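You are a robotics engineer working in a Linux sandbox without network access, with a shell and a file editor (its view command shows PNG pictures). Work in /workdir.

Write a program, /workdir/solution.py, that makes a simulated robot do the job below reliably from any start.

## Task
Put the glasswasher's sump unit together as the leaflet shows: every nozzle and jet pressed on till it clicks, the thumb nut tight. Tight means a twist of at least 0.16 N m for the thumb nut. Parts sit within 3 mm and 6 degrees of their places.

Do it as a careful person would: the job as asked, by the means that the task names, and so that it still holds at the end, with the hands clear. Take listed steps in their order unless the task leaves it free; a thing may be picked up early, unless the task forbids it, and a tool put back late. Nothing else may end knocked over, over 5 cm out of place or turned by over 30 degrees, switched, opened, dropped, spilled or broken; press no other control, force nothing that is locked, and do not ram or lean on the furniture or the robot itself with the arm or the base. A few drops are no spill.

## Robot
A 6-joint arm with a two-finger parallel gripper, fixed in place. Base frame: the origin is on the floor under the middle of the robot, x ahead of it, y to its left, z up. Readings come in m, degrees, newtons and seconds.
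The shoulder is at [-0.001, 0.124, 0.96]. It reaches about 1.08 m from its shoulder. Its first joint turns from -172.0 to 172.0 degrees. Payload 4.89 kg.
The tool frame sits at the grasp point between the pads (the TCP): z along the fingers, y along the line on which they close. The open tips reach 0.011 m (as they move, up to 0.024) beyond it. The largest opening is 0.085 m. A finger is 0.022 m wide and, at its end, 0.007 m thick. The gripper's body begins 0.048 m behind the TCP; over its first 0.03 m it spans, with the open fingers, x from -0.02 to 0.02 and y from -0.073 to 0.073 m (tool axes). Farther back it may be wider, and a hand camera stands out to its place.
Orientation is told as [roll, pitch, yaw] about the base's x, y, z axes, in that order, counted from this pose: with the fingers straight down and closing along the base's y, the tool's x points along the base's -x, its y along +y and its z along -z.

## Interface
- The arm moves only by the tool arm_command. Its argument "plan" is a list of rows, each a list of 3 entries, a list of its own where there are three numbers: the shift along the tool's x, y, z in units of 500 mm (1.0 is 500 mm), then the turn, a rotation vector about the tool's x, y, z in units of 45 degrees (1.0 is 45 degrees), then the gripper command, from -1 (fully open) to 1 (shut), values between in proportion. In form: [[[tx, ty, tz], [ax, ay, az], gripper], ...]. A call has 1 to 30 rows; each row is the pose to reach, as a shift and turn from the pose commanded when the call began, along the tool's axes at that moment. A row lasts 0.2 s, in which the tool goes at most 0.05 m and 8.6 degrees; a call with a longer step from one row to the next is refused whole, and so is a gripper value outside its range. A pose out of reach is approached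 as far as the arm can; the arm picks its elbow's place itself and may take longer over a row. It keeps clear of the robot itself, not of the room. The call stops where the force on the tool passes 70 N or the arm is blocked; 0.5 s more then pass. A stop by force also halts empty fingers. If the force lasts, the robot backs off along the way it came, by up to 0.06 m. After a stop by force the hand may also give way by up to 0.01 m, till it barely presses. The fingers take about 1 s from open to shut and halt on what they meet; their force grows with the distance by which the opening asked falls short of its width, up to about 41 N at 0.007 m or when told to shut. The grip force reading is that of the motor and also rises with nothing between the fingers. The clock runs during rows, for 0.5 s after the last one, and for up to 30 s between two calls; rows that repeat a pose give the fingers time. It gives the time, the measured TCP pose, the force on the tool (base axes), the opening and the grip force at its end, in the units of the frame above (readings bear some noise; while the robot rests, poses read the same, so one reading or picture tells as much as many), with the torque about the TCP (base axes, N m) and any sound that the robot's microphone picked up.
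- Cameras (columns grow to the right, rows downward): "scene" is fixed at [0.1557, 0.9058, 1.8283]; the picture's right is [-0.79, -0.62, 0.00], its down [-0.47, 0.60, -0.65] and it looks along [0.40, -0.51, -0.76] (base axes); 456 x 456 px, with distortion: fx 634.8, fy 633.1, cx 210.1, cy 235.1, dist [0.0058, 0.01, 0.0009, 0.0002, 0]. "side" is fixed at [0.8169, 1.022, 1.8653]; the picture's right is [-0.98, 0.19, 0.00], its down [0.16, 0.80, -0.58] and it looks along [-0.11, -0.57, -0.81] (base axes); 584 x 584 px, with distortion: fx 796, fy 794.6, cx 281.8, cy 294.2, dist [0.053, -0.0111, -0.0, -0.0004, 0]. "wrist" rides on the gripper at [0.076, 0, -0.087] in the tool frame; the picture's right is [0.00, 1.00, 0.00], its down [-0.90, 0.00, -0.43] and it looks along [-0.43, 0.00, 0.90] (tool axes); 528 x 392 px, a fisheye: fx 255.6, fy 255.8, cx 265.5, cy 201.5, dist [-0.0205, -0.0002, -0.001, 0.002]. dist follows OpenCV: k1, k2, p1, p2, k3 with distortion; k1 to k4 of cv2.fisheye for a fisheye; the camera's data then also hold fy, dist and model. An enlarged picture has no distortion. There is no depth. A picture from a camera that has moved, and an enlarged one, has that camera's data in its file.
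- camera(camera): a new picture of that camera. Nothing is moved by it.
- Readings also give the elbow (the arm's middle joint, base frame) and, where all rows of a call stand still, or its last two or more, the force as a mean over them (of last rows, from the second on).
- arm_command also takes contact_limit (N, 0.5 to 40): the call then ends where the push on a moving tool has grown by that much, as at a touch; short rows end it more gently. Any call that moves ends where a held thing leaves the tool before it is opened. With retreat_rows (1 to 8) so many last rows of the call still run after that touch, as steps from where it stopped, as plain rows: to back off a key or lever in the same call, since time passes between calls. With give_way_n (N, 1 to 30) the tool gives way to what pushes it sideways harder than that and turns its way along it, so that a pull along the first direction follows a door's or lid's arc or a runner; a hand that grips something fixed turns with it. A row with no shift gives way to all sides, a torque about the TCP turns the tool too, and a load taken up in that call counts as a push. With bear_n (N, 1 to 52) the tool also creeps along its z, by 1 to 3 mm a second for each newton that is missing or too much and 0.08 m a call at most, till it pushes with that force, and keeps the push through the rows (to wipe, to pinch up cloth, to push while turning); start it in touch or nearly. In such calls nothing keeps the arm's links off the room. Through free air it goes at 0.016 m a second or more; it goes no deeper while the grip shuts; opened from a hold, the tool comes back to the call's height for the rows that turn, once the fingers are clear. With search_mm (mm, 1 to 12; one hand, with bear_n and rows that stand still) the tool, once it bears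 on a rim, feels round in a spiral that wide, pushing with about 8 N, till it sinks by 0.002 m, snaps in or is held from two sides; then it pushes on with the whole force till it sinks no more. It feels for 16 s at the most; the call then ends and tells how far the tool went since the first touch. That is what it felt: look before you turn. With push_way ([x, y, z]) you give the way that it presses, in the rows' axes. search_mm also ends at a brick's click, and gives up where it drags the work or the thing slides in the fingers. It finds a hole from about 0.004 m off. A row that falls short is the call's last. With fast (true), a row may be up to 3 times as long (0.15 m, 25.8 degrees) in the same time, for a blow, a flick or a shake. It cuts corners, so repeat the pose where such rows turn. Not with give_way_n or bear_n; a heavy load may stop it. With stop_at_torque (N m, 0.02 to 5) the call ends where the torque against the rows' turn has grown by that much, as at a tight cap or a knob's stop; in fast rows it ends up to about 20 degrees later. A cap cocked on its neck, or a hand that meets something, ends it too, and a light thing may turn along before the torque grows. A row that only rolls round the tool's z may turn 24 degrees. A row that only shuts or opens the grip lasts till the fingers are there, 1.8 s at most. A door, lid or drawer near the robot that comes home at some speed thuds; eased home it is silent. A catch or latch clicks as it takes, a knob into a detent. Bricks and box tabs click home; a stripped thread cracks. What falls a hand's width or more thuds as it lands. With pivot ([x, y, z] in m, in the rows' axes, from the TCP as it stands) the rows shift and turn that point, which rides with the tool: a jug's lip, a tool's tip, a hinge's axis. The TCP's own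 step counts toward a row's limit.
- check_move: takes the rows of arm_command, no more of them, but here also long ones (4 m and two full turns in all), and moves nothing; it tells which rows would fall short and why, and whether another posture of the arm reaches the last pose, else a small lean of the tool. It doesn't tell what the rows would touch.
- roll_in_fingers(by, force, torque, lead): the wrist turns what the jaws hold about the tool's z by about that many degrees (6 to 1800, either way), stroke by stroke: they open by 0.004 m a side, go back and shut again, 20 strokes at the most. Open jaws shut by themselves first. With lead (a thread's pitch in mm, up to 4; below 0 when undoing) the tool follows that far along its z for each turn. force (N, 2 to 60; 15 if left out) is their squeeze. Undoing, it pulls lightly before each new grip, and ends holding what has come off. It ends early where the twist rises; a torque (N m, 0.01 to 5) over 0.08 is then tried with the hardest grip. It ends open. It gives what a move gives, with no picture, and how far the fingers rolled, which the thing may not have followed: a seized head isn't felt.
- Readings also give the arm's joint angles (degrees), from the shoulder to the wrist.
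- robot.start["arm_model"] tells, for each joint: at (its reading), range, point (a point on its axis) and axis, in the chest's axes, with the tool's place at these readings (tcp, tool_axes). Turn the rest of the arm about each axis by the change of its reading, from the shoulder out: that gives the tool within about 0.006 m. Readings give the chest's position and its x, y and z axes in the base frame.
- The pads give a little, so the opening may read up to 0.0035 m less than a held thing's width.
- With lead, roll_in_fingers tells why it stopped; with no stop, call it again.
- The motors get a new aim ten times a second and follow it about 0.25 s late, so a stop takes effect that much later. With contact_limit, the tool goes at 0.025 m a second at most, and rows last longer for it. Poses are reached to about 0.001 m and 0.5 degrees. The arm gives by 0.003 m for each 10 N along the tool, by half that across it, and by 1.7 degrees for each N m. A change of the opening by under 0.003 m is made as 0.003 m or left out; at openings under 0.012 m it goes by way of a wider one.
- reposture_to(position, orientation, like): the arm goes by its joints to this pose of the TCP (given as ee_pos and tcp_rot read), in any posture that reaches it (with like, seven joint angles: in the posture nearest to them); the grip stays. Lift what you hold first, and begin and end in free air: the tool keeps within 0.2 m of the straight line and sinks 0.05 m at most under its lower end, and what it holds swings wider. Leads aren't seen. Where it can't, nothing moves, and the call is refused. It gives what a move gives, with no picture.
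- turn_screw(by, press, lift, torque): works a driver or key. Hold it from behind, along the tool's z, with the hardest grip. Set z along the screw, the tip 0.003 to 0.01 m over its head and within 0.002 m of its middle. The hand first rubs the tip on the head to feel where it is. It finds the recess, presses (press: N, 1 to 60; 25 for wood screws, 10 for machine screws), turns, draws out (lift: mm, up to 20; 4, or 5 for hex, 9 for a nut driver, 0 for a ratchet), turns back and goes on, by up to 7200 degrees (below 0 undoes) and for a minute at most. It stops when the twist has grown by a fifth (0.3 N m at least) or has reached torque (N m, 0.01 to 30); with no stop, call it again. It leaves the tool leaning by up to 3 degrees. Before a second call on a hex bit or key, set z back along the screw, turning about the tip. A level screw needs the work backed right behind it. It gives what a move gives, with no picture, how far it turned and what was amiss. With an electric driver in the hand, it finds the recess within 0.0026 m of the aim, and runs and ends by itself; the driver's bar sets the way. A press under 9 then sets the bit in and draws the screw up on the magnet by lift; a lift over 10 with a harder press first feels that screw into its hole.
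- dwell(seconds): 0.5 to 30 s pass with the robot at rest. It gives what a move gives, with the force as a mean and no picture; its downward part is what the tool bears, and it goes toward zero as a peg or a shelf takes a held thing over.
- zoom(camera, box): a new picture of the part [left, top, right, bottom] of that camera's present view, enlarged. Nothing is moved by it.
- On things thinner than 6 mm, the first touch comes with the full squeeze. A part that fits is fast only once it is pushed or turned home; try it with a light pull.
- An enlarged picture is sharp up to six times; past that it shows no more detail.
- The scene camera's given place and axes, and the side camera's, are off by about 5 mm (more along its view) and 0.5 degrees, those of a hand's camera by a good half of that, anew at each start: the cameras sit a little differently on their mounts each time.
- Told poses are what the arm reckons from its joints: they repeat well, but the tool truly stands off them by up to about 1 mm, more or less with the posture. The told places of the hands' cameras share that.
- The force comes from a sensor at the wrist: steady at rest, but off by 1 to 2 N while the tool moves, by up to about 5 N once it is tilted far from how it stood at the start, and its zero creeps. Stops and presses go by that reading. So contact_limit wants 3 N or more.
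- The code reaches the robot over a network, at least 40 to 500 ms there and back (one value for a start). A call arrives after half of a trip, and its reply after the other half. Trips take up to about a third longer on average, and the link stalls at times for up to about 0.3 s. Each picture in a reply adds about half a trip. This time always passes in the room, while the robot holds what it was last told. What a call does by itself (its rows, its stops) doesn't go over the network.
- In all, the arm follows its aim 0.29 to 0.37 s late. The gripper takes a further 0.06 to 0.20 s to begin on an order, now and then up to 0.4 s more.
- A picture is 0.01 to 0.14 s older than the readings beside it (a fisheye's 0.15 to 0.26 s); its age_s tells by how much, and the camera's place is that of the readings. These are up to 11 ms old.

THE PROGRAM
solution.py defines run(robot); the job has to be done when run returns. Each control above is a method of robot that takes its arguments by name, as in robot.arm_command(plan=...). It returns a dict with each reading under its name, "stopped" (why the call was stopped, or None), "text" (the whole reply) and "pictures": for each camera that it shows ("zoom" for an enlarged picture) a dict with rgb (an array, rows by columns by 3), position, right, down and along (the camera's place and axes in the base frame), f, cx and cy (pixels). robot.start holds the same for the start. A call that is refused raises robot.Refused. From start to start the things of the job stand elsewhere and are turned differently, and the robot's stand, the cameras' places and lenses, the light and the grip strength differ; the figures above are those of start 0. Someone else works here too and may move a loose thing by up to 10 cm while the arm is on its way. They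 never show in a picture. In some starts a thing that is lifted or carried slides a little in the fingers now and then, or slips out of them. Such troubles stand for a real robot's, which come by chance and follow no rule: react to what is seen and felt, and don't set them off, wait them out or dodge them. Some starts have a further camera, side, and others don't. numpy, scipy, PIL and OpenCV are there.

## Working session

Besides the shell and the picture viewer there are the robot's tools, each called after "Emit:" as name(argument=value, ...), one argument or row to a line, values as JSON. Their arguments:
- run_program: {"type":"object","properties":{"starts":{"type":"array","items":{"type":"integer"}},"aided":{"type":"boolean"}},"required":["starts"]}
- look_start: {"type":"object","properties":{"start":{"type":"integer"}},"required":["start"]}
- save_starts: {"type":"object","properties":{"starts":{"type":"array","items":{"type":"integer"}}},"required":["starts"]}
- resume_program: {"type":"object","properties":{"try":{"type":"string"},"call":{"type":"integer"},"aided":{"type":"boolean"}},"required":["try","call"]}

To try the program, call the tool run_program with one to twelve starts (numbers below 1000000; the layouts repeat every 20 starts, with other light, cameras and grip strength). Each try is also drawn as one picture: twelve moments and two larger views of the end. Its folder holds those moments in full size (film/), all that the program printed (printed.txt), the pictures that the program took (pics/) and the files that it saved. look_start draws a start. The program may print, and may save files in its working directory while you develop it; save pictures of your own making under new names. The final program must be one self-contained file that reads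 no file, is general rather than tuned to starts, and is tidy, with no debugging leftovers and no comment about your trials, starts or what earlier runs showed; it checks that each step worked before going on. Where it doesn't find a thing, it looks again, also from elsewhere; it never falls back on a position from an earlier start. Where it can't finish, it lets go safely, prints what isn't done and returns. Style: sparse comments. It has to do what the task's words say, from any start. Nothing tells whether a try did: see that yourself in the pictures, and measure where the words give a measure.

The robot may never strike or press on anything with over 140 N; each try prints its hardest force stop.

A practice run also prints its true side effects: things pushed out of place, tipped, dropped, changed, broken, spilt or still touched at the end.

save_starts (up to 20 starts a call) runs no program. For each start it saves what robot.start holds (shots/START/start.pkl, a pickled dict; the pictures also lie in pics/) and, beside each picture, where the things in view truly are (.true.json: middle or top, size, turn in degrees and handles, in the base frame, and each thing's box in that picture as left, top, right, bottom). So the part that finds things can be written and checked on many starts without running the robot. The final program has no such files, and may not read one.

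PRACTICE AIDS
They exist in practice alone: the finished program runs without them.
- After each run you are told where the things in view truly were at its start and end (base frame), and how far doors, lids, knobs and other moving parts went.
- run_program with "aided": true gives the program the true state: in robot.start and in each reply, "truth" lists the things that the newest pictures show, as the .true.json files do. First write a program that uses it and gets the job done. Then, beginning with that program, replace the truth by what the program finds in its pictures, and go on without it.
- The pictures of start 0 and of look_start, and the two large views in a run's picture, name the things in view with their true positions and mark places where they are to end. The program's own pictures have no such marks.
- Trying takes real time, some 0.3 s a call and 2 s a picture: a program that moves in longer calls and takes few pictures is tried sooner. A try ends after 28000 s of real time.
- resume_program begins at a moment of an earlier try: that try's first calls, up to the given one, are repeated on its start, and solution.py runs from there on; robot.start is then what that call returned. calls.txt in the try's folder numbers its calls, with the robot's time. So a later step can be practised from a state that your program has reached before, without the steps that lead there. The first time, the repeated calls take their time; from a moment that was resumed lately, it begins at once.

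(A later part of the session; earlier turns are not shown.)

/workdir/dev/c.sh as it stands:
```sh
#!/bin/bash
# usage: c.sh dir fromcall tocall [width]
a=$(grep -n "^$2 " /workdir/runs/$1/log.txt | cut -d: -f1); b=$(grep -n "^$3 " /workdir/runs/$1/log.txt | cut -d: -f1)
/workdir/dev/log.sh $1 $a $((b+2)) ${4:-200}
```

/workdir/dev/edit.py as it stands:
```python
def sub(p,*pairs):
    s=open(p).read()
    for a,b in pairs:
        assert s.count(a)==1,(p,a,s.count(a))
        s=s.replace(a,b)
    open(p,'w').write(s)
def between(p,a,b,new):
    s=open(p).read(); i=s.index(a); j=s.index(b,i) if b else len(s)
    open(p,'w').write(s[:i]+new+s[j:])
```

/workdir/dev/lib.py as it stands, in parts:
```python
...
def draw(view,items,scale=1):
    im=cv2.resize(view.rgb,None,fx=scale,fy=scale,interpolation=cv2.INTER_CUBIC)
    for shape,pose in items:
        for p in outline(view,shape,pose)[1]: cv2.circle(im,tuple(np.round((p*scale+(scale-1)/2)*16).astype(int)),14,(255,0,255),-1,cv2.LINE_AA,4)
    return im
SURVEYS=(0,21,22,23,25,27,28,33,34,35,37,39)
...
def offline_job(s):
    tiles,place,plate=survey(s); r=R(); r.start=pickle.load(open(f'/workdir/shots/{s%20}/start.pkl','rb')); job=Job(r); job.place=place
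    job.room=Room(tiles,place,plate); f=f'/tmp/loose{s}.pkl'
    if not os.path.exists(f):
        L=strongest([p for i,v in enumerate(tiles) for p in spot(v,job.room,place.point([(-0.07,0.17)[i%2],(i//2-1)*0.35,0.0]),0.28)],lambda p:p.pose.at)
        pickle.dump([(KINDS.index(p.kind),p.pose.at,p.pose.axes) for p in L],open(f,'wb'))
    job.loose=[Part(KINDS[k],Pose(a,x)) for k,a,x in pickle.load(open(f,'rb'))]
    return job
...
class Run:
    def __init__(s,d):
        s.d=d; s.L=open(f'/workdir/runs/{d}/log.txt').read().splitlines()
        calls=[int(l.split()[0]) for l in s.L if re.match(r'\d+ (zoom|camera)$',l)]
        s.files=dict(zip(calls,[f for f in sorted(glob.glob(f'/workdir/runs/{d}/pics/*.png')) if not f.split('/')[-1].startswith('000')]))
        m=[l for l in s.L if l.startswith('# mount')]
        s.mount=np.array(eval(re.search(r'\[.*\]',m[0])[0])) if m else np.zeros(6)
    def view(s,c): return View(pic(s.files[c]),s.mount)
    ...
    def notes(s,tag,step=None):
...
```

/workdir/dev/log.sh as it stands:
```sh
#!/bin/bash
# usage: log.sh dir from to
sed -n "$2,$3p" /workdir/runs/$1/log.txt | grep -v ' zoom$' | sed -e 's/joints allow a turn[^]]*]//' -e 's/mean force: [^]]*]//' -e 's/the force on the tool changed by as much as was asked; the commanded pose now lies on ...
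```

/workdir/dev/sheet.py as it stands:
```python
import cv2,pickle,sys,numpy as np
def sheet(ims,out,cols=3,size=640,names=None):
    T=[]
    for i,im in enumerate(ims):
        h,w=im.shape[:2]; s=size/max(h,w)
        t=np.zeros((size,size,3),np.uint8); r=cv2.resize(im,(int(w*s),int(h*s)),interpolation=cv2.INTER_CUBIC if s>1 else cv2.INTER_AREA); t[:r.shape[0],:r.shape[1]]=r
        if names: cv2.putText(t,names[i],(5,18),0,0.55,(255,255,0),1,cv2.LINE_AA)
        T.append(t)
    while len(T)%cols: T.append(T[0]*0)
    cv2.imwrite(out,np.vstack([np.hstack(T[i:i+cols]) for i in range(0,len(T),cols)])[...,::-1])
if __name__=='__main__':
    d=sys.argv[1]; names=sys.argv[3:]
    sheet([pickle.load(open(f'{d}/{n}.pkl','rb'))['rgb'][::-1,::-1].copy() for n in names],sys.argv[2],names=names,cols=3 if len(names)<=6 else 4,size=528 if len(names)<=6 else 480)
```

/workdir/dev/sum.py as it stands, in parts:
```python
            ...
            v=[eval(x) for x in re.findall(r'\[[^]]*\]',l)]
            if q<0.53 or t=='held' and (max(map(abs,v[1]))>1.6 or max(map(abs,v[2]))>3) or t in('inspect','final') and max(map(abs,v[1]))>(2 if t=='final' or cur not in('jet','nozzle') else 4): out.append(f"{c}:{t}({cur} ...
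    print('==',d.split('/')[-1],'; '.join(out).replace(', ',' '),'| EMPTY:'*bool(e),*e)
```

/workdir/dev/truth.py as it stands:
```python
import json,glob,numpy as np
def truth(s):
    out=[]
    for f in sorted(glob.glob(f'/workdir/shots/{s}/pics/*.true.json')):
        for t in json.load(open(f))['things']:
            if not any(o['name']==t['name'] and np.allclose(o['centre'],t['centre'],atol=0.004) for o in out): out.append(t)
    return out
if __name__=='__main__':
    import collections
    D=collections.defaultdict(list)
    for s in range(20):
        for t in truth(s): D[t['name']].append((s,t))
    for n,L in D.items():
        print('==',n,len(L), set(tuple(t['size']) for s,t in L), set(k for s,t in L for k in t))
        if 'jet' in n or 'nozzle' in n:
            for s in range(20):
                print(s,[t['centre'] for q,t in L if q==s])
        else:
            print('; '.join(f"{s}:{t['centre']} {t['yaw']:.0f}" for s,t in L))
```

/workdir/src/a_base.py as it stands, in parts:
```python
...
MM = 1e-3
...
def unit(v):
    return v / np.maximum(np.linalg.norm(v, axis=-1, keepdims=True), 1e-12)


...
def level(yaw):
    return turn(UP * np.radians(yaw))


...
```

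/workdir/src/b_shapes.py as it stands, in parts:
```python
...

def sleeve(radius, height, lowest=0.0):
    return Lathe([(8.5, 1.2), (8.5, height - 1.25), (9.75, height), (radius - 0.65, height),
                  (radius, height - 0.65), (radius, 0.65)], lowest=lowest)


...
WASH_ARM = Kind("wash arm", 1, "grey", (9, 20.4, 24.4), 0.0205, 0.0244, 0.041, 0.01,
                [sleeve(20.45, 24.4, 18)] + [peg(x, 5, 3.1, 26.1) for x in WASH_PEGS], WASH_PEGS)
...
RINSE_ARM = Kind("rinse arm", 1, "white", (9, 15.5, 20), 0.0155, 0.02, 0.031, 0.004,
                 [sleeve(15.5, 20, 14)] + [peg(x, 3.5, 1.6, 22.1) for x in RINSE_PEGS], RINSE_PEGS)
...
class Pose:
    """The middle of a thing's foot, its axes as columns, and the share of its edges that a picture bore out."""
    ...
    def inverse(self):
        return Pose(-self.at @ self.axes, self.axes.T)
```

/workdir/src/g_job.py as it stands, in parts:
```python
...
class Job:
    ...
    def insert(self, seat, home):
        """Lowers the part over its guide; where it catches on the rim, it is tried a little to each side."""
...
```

```bash
cd /workdir && python3 - <<'EOF'
import sys; sys.path.insert(0,'dev')
from edit import *
sub('dev/sum.py',("            if q<0.53 or","            if t=='inspect' and (q<0.34 or q>0.5): continue\n            if q<0.48 or"),
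("    print('==',d","    import collections; n=collections.Counter(); o2=[]\n    for o in out:\n        k=re.sub(r'[-\\d. \\[\\],]+','',o); n[k]+=1\n        if n[k]<=(4 if 'set(' in k else 2): o2.append(o)\n    out=o2+[f'({k} x{v})' for k,v in n.items() if v>(4 if 'set(' in k else 2)]\n    print('==',d"))
open('dev/lib.py','a').write('''
def show(items,cols=5,size=280,out='/workdir/dev/a.png'):
    ims=[];lab=[]
    for d,a,b in items:
        r=Run(d)
        for c in r.files:
            if a<=c<=b: ims.append(cv2.imread(r.files[c])[::-1,::-1,::-1].copy()); lab.append(f'{d[-2:]}:{c}')
    sheet(ims,out,cols,size,lab)
''')
from lib import *
show([('029_start43',48,55),('029_start43',74,76),('029_start59',48,57)],6,250)
EOF
dev/c.sh 029_start43 47 76 110 | grep '^#'; echo;  dev/c.sh 029_start59 47 57 110 | grep '^#'; echo;  dev/c.sh 029_start58 48 113 110 | grep '^#' | grep -v inspect
```

```text
# scan overflow pipe q=0.46 at=[578.2 30.8 736.4] d=[17.5 11.0 -14.8] r=[127.6 -0.0 -126.9]
# scan overflow pipe q=0.41 at=[656.9 30.7 736.7] d=[30.3 12.6 -14.5] r=[127.7 -0.0 -126.8]
# scan overflow pipe q=0.53 at=[632.6 30.7 736.5] d=[30.2 12.6 -14.7] r=[-127.4 -0.0 127.2]
# scan overflow pipe q=0.31 at=[636.7 149.7 746.0] d=[-11.3 -2.5 -21.2] r=[5.9 17.7 -44.8]
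# scan overflow pipe q=0.47 at=[587.1 261.5 752.0] d=[-12.7 22.6 -15.2] r=[23.0 41.3 -61.0]
# scan overflow pipe q=0.00 at=[604.1 88.2 742.2] d=[0.0 0.0 -25.0] r=[0.0 0.0 0.0]
# scan overflow pipe q=0.23 at=[721.0 321.1 734.5] d=[-34.3 -3.0 -10.7] r=[-0.4 86.8 -0.4]
# scan overflow pipe q=0.32 at=[702.5 288.1 758.4] d=[15.9 -3.0 -8.8] r=[127.5 -0.0 -127.1]
# scan overflow pipe q=0.24 at=[668.4 -288.5 724.4] d=[9.5 -16.9 -20.8] r=[-23.0 9.0 133.3]
# scan overflow pipe q=0.25 at=[660.2 -293.7 736.8] d=[28.6 -23.0 -8.4] r=[-119.9 15.7 118.7]
# scan overflow pipe q=0.28 at=[613.4 174.2 747.1] d=[7.3 22.4 -20.1] r=[19.3 16.2 -88.4]
# scan overflow pipe q=0.42 at=[404.5 -11.7 735.6] d=[30.3 -4.1 -9.6] r=[-109.1 -0.3 143.0]
# scan overflow pipe q=0.33 at=[534.7 257.3 758.6] d=[-12.4 20.9 -8.6] r=[-0.0 90.3 -0.0]
# scan overflow pipe q=0.30 at=[617.1 173.6 746.5] d=[11.8 15.6 -20.7] r=[24.8 10.0 -133.1]
# scan overflow pipe q=0.41 at=[689.1 160.4 757.6] d=[-3.8 -30.5 -9.6] r=[-68.4 68.7 69.9]
# scan overflow pipe q=0.55 at=[521.1 30.4 733.7] d=[-15.1 -3.8 -11.5] r=[1.3 83.0 1.3]
# grasp 25 [-2.0 -25.0 17.0] 0.7
# other q=0.30 at=[532.5 38.4 758.2] d=[19.7 19.4 24.5] r=[-1.6 6.9 -0.0]
# seen q=0.07 at=[512.7 19.0 733.7] d=[-8.3 -11.3 -0.0] r=[-0.0 0.0 0.0]

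# scan overflow pipe q=0.31 at=[251.4 -562.6 735.0] d=[-20.1 23.6 -9.6] r=[47.2 62.2 -73.3]
# scan overflow pipe q=0.41 at=[265.5 -592.1 734.1] d=[27.7 -2.2 -10.6] r=[115.7 15.4 -122.5]
# scan overflow pipe q=0.34 at=[246.8 -562.2 731.6] d=[-10.5 13.7 -13.0] r=[43.0 56.0 -75.1]
# scan overflow pipe q=0.62 at=[194.3 -286.9 734.0] d=[-11.0 23.7 -10.7] r=[39.9 61.6 -56.7]
# grasp 10 [-23.0 0.0 26.0] 72.0
# other q=0.29 at=[199.0 -321.2 727.3] d=[1.0 -28.8 -6.7] r=[-41.5 -61.7 57.3]
# seen q=0.15 at=[198.0 -292.4 733.9] d=[3.8 -5.6 -0.0] r=[0.0 0.0 0.0]

# scan overflow pipe q=0.43 at=[597.6 124.8 759.6] d=[14.6 -10.8 -7.8] r=[-84.5 36.9 106.6]
# scan overflow pipe q=0.44 at=[630.1 -72.7 736.1] d=[-13.5 0.9 -9.2] r=[0.3 88.8 0.3]
# scan overflow pipe q=0.49 at=[681.4 -75.6 736.3] d=[14.2 -4.7 -9.0] r=[126.8 -0.0 -127.7]
# scan overflow pipe q=0.40 at=[609.9 86.2 758.9] d=[2.3 -30.8 -8.5] r=[-81.3 61.6 79.1]
# scan overflow pipe q=0.37 at=[642.0 47.5 758.2] d=[3.3 -17.2 -9.1] r=[-89.7 51.9 91.5]
# scan overflow pipe q=0.50 at=[589.9 160.7 751.6] d=[-14.2 22.4 -15.7] r=[24.4 38.8 -60.2]
# scan overflow pipe q=0.00 at=[598.1 -10.6 742.3] d=[0.0 0.0 -25.0] r=[0.0 0.0 0.0]
# scan overflow pipe q=0.49 at=[700.3 -75.6 735.8] d=[17.9 -8.1 -9.6] r=[-124.6 -0.8 129.1]
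# scan overflow pipe q=0.72 at=[683.2 -75.5 734.6] d=[31.2 3.1 -10.7] r=[-99.3 -0.7 149.8]
# RETRY there is no room to take the overflow pipe
# ---- overflow pipe
# scan overflow pipe q=0.53 at=[681.3 -75.2 736.6] d=[14.1 -4.3 -8.7] r=[-126.6 -0.1 127.8]
# scan overflow pipe q=0.41 at=[598.1 124.8 759.3] d=[13.4 -10.8 -8.0] r=[-84.0 35.3 106.5]
# scan overflow pipe q=0.41 at=[610.1 86.3 759.5] d=[2.5 -30.6 -7.8] r=[-82.8 61.7 77.6]
# scan overflow pipe q=0.56 at=[629.8 -75.4 736.7] d=[-13.7 -2.7 -8.6] r=[-0.3 89.4 -0.2]
# grasp 0 [0.0 -25.0 9.0] 6.0
# other q=0.75 at=[630.3 -75.7 733.7] d=[0.8 -1.0 -3.0] r=[-0.9 -1.7 0.0]
# seen q=0.75 at=[630.3 -75.7 733.7] d=[0.5 -0.3 -3.0] r=[-0.9 -1.7 0.0]
# set down 0 88 34.1
# ---- overflow pipe
# scan overflow pipe q=0.45 at=[586.6 -161.8 741.1] d=[13.4 4.5 -10.3] r=[125.9 -0.1 -128.6]
# scan overflow pipe q=0.61 at=[534.5 -161.9 740.6] d=[-12.9 4.4 -10.8] r=[7.2 84.7 6.9]
# grasp 25 [-25.0 0.0 29.0] 20.8
# other q=0.79 at=[584.4 -161.3 740.6] d=[44.7 -0.0 0.1] r=[6.1 11.8 -179.3]
# seen q=0.79 at=[584.4 -161.3 740.6] d=[50.0 0.6 0.0] r=[6.1 11.8 -179.3]
# RETRY the overflow pipe doesn't lie as it seemed
# ---- overflow pipe
# grasp 33 [-24.0 -0.0 33.0] 29.1
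# other q=0.73 at=[534.4 -161.7 741.3] d=[-50.0 -0.1 1.0] r=[-0.3 -3.8 179.9]
# seen q=0.73 at=[534.4 -161.7 741.3] d=[-50.0 -0.4 0.7] r=[-0.3 -3.8 179.9]
# RETRY the overflow pipe doesn't lie as it seemed
# ---- overflow pipe
# grasp 25 [-25.0 0.0 29.0] 20.8
# other q=0.81 at=[584.5 -161.2 740.4] d=[48.2 -0.0 -0.8] r=[-0.0 2.7 -180.0]
# seen q=0.81 at=[584.5 -161.2 740.4] d=[50.1 0.5 -0.9] r=[-0.0 2.7 -180.0]
# RETRY the overflow pipe doesn't lie as it seemed
# ---- overflow pipe
# grasp 33 [-24.0 0.0 33.0] 29.0
# other q=0.73 at=[534.9 -161.6 741.0] d=[-49.7 -0.1 0.7] r=[-0.2 -3.7 180.0]
# seen q=0.73 at=[534.9 -161.6 741.0] d=[-49.6 -0.4 0.6] r=[-0.2 -3.7 180.0]
# RETRY the overflow pipe doesn't lie as it seemed
# ---- overflow pipe
# grasp 25 [-25.0 -0.0 29.0] 20.7
# other q=0.83 at=[584.2 -161.3 740.5] d=[48.5 -0.0 -0.4] r=[0.1 2.9 -180.0]
# seen q=0.83 at=[584.2 -161.3 740.5] d=[49.3 0.3 -0.5] r=[0.1 2.9 -180.0]
# RETRY the overflow pipe doesn't lie as it seemed
# ---- overflow pipe
# grasp 33 [-24.0 0.0 33.0] 29.1
# other q=0.74 at=[534.7 -161.6 741.3] d=[-49.8 -0.1 1.1] r=[-0.2 -4.2 179.9]
# seen q=0.66 at=[584.5 -161.5 740.2] d=[0.3 -0.2 -0.2] r=[-0.0 -0.0 -0.0]
# set down -56 0 18.9
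```

View /workdir/dev/a.png

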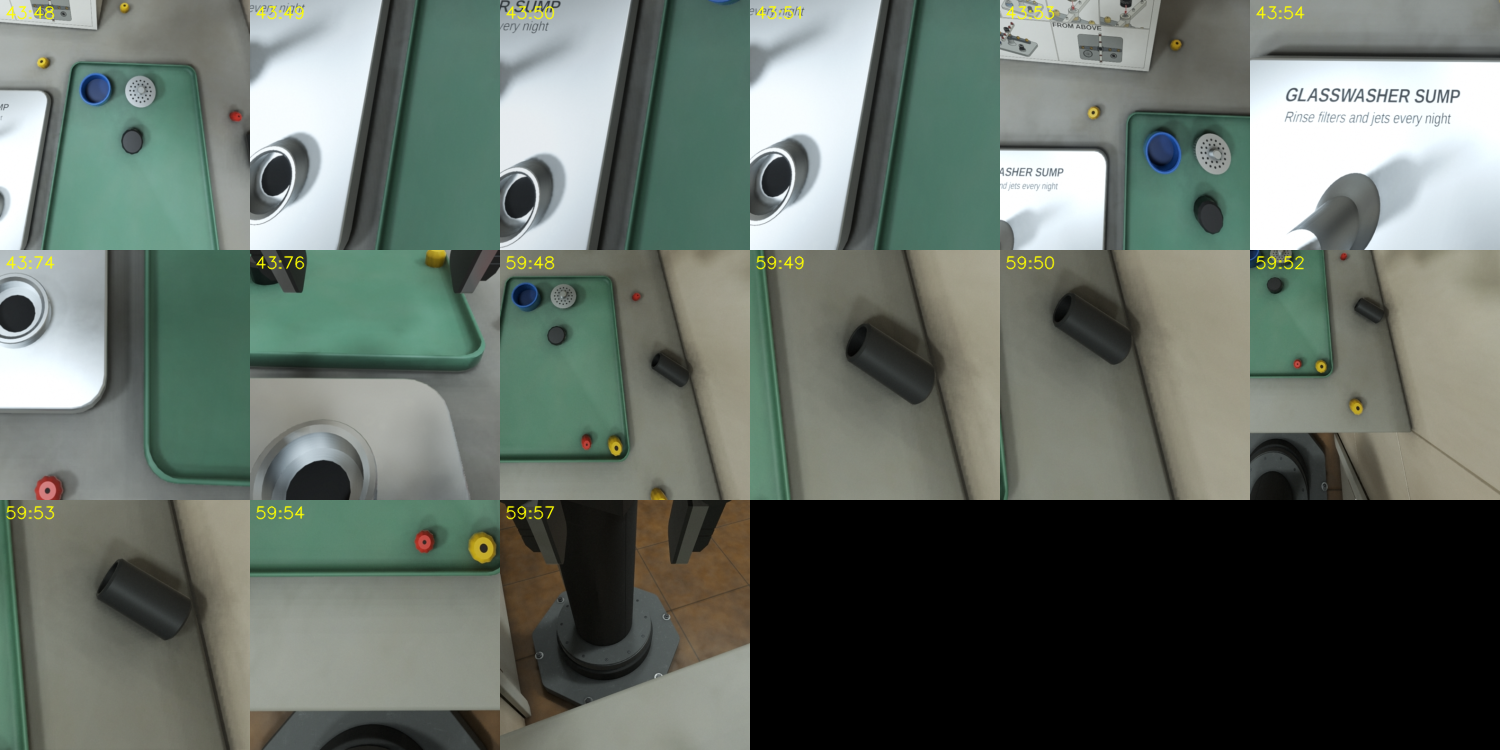

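```bash
cd /workdir && python3 - <<'EOF'
import sys; sys.path.insert(0,'dev')
from lib import *
show([('029_start56',254,266),('029_start56',282,283),('029_start56',296,298),('029_start57',151,152),('029_start58',239,240),('029_start55',360,362),('029_start55',490,490),('029_start55',500,500),('029_start55',554,559),('029_start55',581,581),('029_start55',689,690),('029_start55',724,724)],6,250)
EOF
dev/c.sh 029_start56 252 266 150 | grep -v inspect;  dev/c.sh 029_start56 94 101 150 | grep -v inspect; dev/c.sh 029_start55 553 562 150 | grep -v inspect
```

```text
252 mv 5 t=403 [617.4 233.1 918.7] [0.0 0.2 -1.9] F [0.4 -0.3 -0.5] M [0.04 0.06 -0.01] w=44.4 | 
253 mv 6 t=405 [523.8 236.6 941.8] [0.0 0.0 -1.9] F [0.8 0.2 -0.9] M [-0.02 0.11 -0.01] w=85.3 | 
# ---- wash arm
# grasp 0 [-0.0 -0.0 32.0] 8.4
255 mv 17 t=410 [647.1 574.2 803.4] [0.0 0.0 0.8] F [0.9 0.3 0.0] M [-0.05 0.12 0.01] w=55.2 | 
# seen q=0.83 at=[646.6 574.0 726.5] d=[0.1 0.1 0.2] r=[-0.0 -0.0 -0.2]
257 mv 4 t=412 [646.9 574.2 779.4] [0.0 0.0 0.8] F [0.5 -0.1 0.3] M [0.0 0.06 0.01] w=55.2 | 
258 mv 8 lim=4 t=414 [647.2 574.1 759.5] [0.0 -0.1 0.8] F [0.6 -0.2 -0.5] M [0.02 0.08 0.01] w=55.2 | 
259 mv 1 t=416 [647.2 574.0 759.6] [-0.1 -0.1 0.8] F [0.0 -0.3 2.0] M [0.07 0.02 -0.01] w=40.7 |  
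260 mv 3 t=417 [646.8 573.8 798.9] [0.0 -0.1 0.8] F [0.6 0.3 -1.2] M [-0.04 0.1 -0.03] w=29.5 |  stopped in row 3: the held thing left the tool; the c
# RETRY the hand was held up on its way
261 mv 4 t=418 [646.8 573.7 801.6] [0.0 -0.1 0.8] F [0.8 0.4 -0.7] M [-0.06 0.1 -0.02] w=0.0 |  stopped in row 1: the held thing left the tool; the co
# RETRY the wash arm slipped out of the fingers
262 mv 4 t=419 [646.4 573.8 831.9] [0.0 -0.1 0.8] F [0.3 0.2 -1.4] M [-0.04 0.05 -0.02] w=0.0 | 
# ---- wash arm
263 mv 8 t=422 [715.0 564.6 994.4] [0.0 0.0 -2.1] F [0.7 -0.5 -0.2] M [0.07 0.11 0.0] w=85.3 | 
# scan wash arm q=0.83 at=[646.2 573.8 727.9] d=[0.8 0.3 -10.6] r=[-0.0 -0.1 0.8]
# grasp 0 [-0.0 -0.0 32.0] 9.8
266 mv 10 t=426 [646.2 573.7 805.1] [0.0 0.2 0.9] F [1.1 0.2 -0.1] M [-0.04 0.15 0.01] w=55.2 | 
# seen q=0.83 at=[646.1 573.8 727.2] d=[-0.1 0.0 -0.7] r=[-0.0 0.0 -0.1]
94 mv 6 t=154 [566.9 319.1 812.6] [-0.2 -0.1 29.9] F [1.1 0.0 -0.9] M [0.0 0.18 0.0] w=48.9 | 
# held q=0.77 at=[0.2 -0.0 31.5] d=[0.2 -0.0 -6.9] r=[0.1 0.0 -0.0]
96 mv 4 t=156 [567.1 319.1 793.2] [-0.2 -0.1 29.9] F [1.1 -0.2 -0.7] M [0.03 0.16 -0.01] w=48.9 | 
97 mv 16 lim=4 t=160 [567.0 319.2 777.5] [-0.1 -0.1 29.9] F [0.2 -0.8 2.2] M [0.2 0.26 0.03] w=48.9 |  stopped in row 14: TOUCH
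98 mv 5 lim=12 t=161 [567.0 319.4 777.5] [-0.1 -0.1 29.9] F [0.5 0.4 0.7] M [0.03 0.11 0.0] w=48.4 |  stopped in row 5: TOUCH
# left 3.7
99 mv 1 t=162 [567.1 319.3 780.6] [-0.2 -0.1 29.9] F [0.6 -0.2 -0.7] M [0.03 0.09 -0.02] w=48.4 | 
100 mv 8 lim=4 t=164 [566.8 319.4 777.6] [-0.2 -0.1 29.9] F [1.8 -0.6 0.1] M [0.05 0.25 0.0] w=48.4 |  stopped in row 6: TOUCH
101 mv 5 lim=12 t=165 [566.9 319.4 777.6] [-0.1 -0.1 29.9] F [0.3 0.6 -0.7] M [-0.08 0.02 -0.01] w=48.4 |  stopped in row 5: TOUCH
# left 3.8
102 mv 1 t=166 [566.7 319.4 780.6] [-0.2 -0.1 29.9] F [1.1 -0.4 -0.9] M [0.05 0.16 -0.01] w=48.4 | 
553 mv 11 t=1079 [512.5 -411.9 992.7] [0.2 0.0 -43.7] F [0.2 0.7 0.0] M [-0.13 -0.01 0.02] w=84.8 | 
# scan rinse jet q=0.88 at=[422.0 -361.9 757.6] d=[-0.4 0.1 8.0] r=[-0.0 -179.7 1.4]
# grasp 52 [-5.0 0.0 21.0] -2.4
556 mv 18 t=1086 [402.9 -358.6 815.0] [0.1 -52.2 -10.1] F [0.2 -0.2 -0.1] M [0.01 -0.19 0.07] w=21.2 | 
# other q=0.63 at=[421.7 -362.4 757.9] d=[-0.5 0.0 0.3] r=[0.8 -0.0 0.0]
# seen q=0.63 at=[422.2 -362.4 757.7] d=[0.2 -0.5 0.1] r=[0.0 -0.0 -0.0]
558 mv 4 t=1088 [402.9 -358.5 790.6] [0.1 -52.2 -10.1] F [0.2 0.3 0.0] M [-0.02 -0.18 0.02] w=21.2 | 
559 mv 2 t=1090 [402.5 -359.6 790.6] [0.1 -52.2 -10.1] F [0.3 0.3 -0.3] M [-0.03 -0.19 0.02] w=21.2 | 
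560 mv 2 t=1091 [403.6 -359.1 790.7] [0.1 -51.7 -10.1] F [0.1 0.3 0.2] M [-0.02 -0.16 0.01] w=21.2 | 
561 mv 9 lim=4 t=1093 [403.8 -359.4 772.0] [-0.1 -52.2 -9.9] F [1.0 0.2 1.6] M [0.01 -0.03 0.06] w=21.2 |  stopped in row 9: TOUCH
# RETRY the fingers met something
562 mv 12 t=1096 [403.5 -359.7 881.8] [0.0 -52.2 -10.0] F [0.5 -0.1 -1.0] M [-0.02 -0.26 0.03] w=21.2 | 
563 mv 13 t=1100 [430.6 -305.1 940.4] [0.2 -0.3 -49.9] F [0.4 0.4 0.5] M [-0.08 -0.01 0.03] w=85.2 | 
```

View /workdir/dev/a.png

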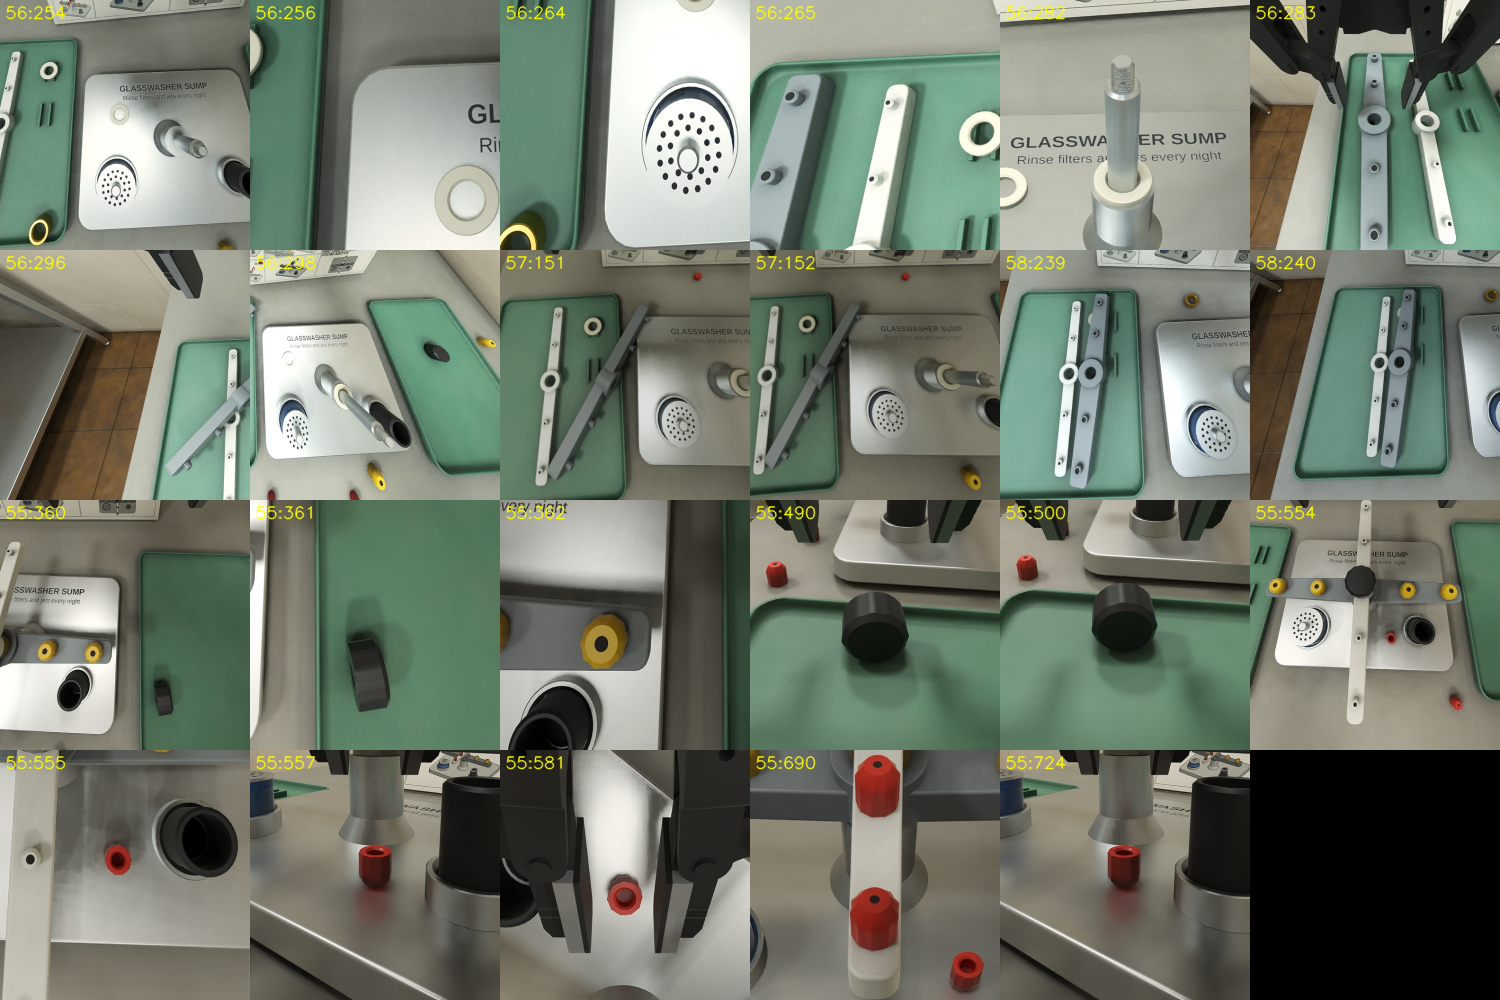

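```bash
cd /workdir && for s in 43 55 56 57 58 59; do echo $s $(ls runs/029_start$s/pics/*.png | wc -l) $(grep -cE '^[0-9]+ (zoom|camera)$' runs/029_start$s/log.txt) $(ls runs/029_start$s/pics/*.png | sed -n '4p;$p' | xargs -n1 basename); done; ls runs/029_start56/pics/*.png | xargs -n1 basename | cut -c1-3 | tr '\n' ' ' | cut -c1-400; echo; sed -n 1,6p runs/029_start56/calls.txt | cut -c1-150; cat runs/029_start56/pics/$(ls runs/029_start56/pics | grep json | tail -1) | tr -d ' \n' | cut -c1-600; python3 - <<'EOF'
import sys; sys.path.insert(0,'dev')
from lib import *
print()
for s in SURVEYS[:4]:
    j=offline_job(s); print([((j.place.inverse()@t.pose).at[:2].round(3).tolist(),t.half.round(3).tolist()) for t in j.room.trays], Run('029_start55').view(361).rgb.shape)
EOF
```

```text
43 299 296 002_zoom.png 506_zoom.png
55 245 242 002_zoom.png 842_zoom.png
56 570 567 002_zoom.png 999_zoom.png
57 198 195 002_zoom.png 380_zoom.png
58 174 171 002_zoom.png 469_zoom.png
59 158 155 002_zoom.png 280_zoom.png
000 000 000 002 005 007 009 012 014 016 019 021 024 026 029 030 032 033 035 037 040 042 043 046 057 060 062 065 066 068 072 075 077 080 087 090 100 100 100 100 100 100 100 100 101 104 113 116 152 154 199 200 203 210 213 220 223 232 235 242 245 254 256 259 261 262 263 264 265 267 274 276 292 294 303 304 306 315 318 320 322 323 324 325 326 328 329 330 331 332 334 335 336 338 342 344 346 348 349 350 

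1 3.4 s arm_command
2 3.4 s zoom
3 7.1 s arm_command
4 7.1 s zoom
5 9.2 s arm_command
6 9.2 s zoom
{"position":[0.7901,0.3196,1.0807],"right":[0.0343,0.9994,-0.0014],"down":[0.9025,-0.0303,0.4298],"along":[0.4295,-0.016,-0.903],"f":390.0,"cx":268.0,"cy":461.1,"age_s":0.194}

[([0.001, 0.298], [0.151, 0.116]), ([0.007, -0.284], [0.151, 0.116])] (528, 528, 3)
[([0.01, -0.281], [0.115, 0.151]), ([0.014, 0.291], [0.151, 0.115])] (528, 528, 3)
[([0.017, 0.283], [0.114, 0.15]), ([0.02, -0.284], [0.114, 0.15])] (528, 528, 3)
[([0.001, 0.288], [0.15, 0.114]), ([0.004, -0.273], [0.115, 0.15])] (528, 528, 3)
```

```bash
cd /workdir && cp -r src dev/src_v2 && python3 - <<'EOF'
import sys; sys.path.insert(0,'dev')
from edit import *
sub('dev/lib.py',("sorted(glob.glob(f'/workdir/runs/{d}/pics/*.png'))","sorted(glob.glob(f'/workdir/runs/{d}/pics/*.png'),key=lambda f:int(f.split('/')[-1].split('_')[0]))"))
sub('src/b_shapes.py',('''def sleeve(''','''class Bar:
    """An arm's bar, a box along x, by its half length, half width, bottom and top in mm."""

    def __init__(self, length, width, bottom, top):
        self.corners = np.array([(0, -width, bottom), (0, -width, top), (0, width, top), (0, width, bottom)]) * MM
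        self.steps = np.outer([-1, 1], np.linspace(26, length - 4, 20)).reshape(-1, 1) * [MM, 0, 0]

    def edges(self, eye):
        """Points and tangents of the two long edges that bound it as seen from eye."""
        sides = np.cross(unit((self.corners - eye) * [0, 1, 1]), self.corners.mean(0) - eye)[:, 0]
        points = np.vstack([self.corners[k] + self.steps for k in (sides.argmin(), sides.argmax())])
        return points, np.tile([1.0, 0, 0], (len(points), 1))


def sleeve('''))
from lib import *
ims=[]
r=Run('027_start53')
for tag,kind,bar,yaw in (('inspect wash arm',WASH_ARM,Bar(130,12,6,18),0),('inspect rinse arm',RINSE_ARM,Bar(120,8,6,14),0)):
    for c,cur,v,l in r.notes(tag):
        p=Pose((v[0]-v[1])*MM,level(90 if kind is WASH_ARM else 0)); ims.append(draw(r.view(c),[(kind.shape+[bar],p)])[::-1,::-1].copy())
for tag,kind,bar,z in (('inspect wash nozzle',WASH_ARM,Bar(130,12,6,18),.081),('inspect rinse jet',RINSE_ARM,Bar(120,8,6,14),.121)):
    c,cur,v,l=list(r.notes(tag))[-1]
    p=Pose(np.array([.5555,-.051,.72+z]),level(90 if kind is WASH_ARM else 0)); ims.append(draw(r.view(c),[(kind.shape+[bar],p)])[::-1,::-1].copy())
r=Run('029_start57')
ims+=[r.view(152).rgb[::-1,::-1].copy(), Run('029_start55').view(690).rgb[::-1,::-1].copy()]
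sheet(ims,'dev/a.png',3,500,[str(i) for i in range(6)])
EOF
```

```text
(no output)
```

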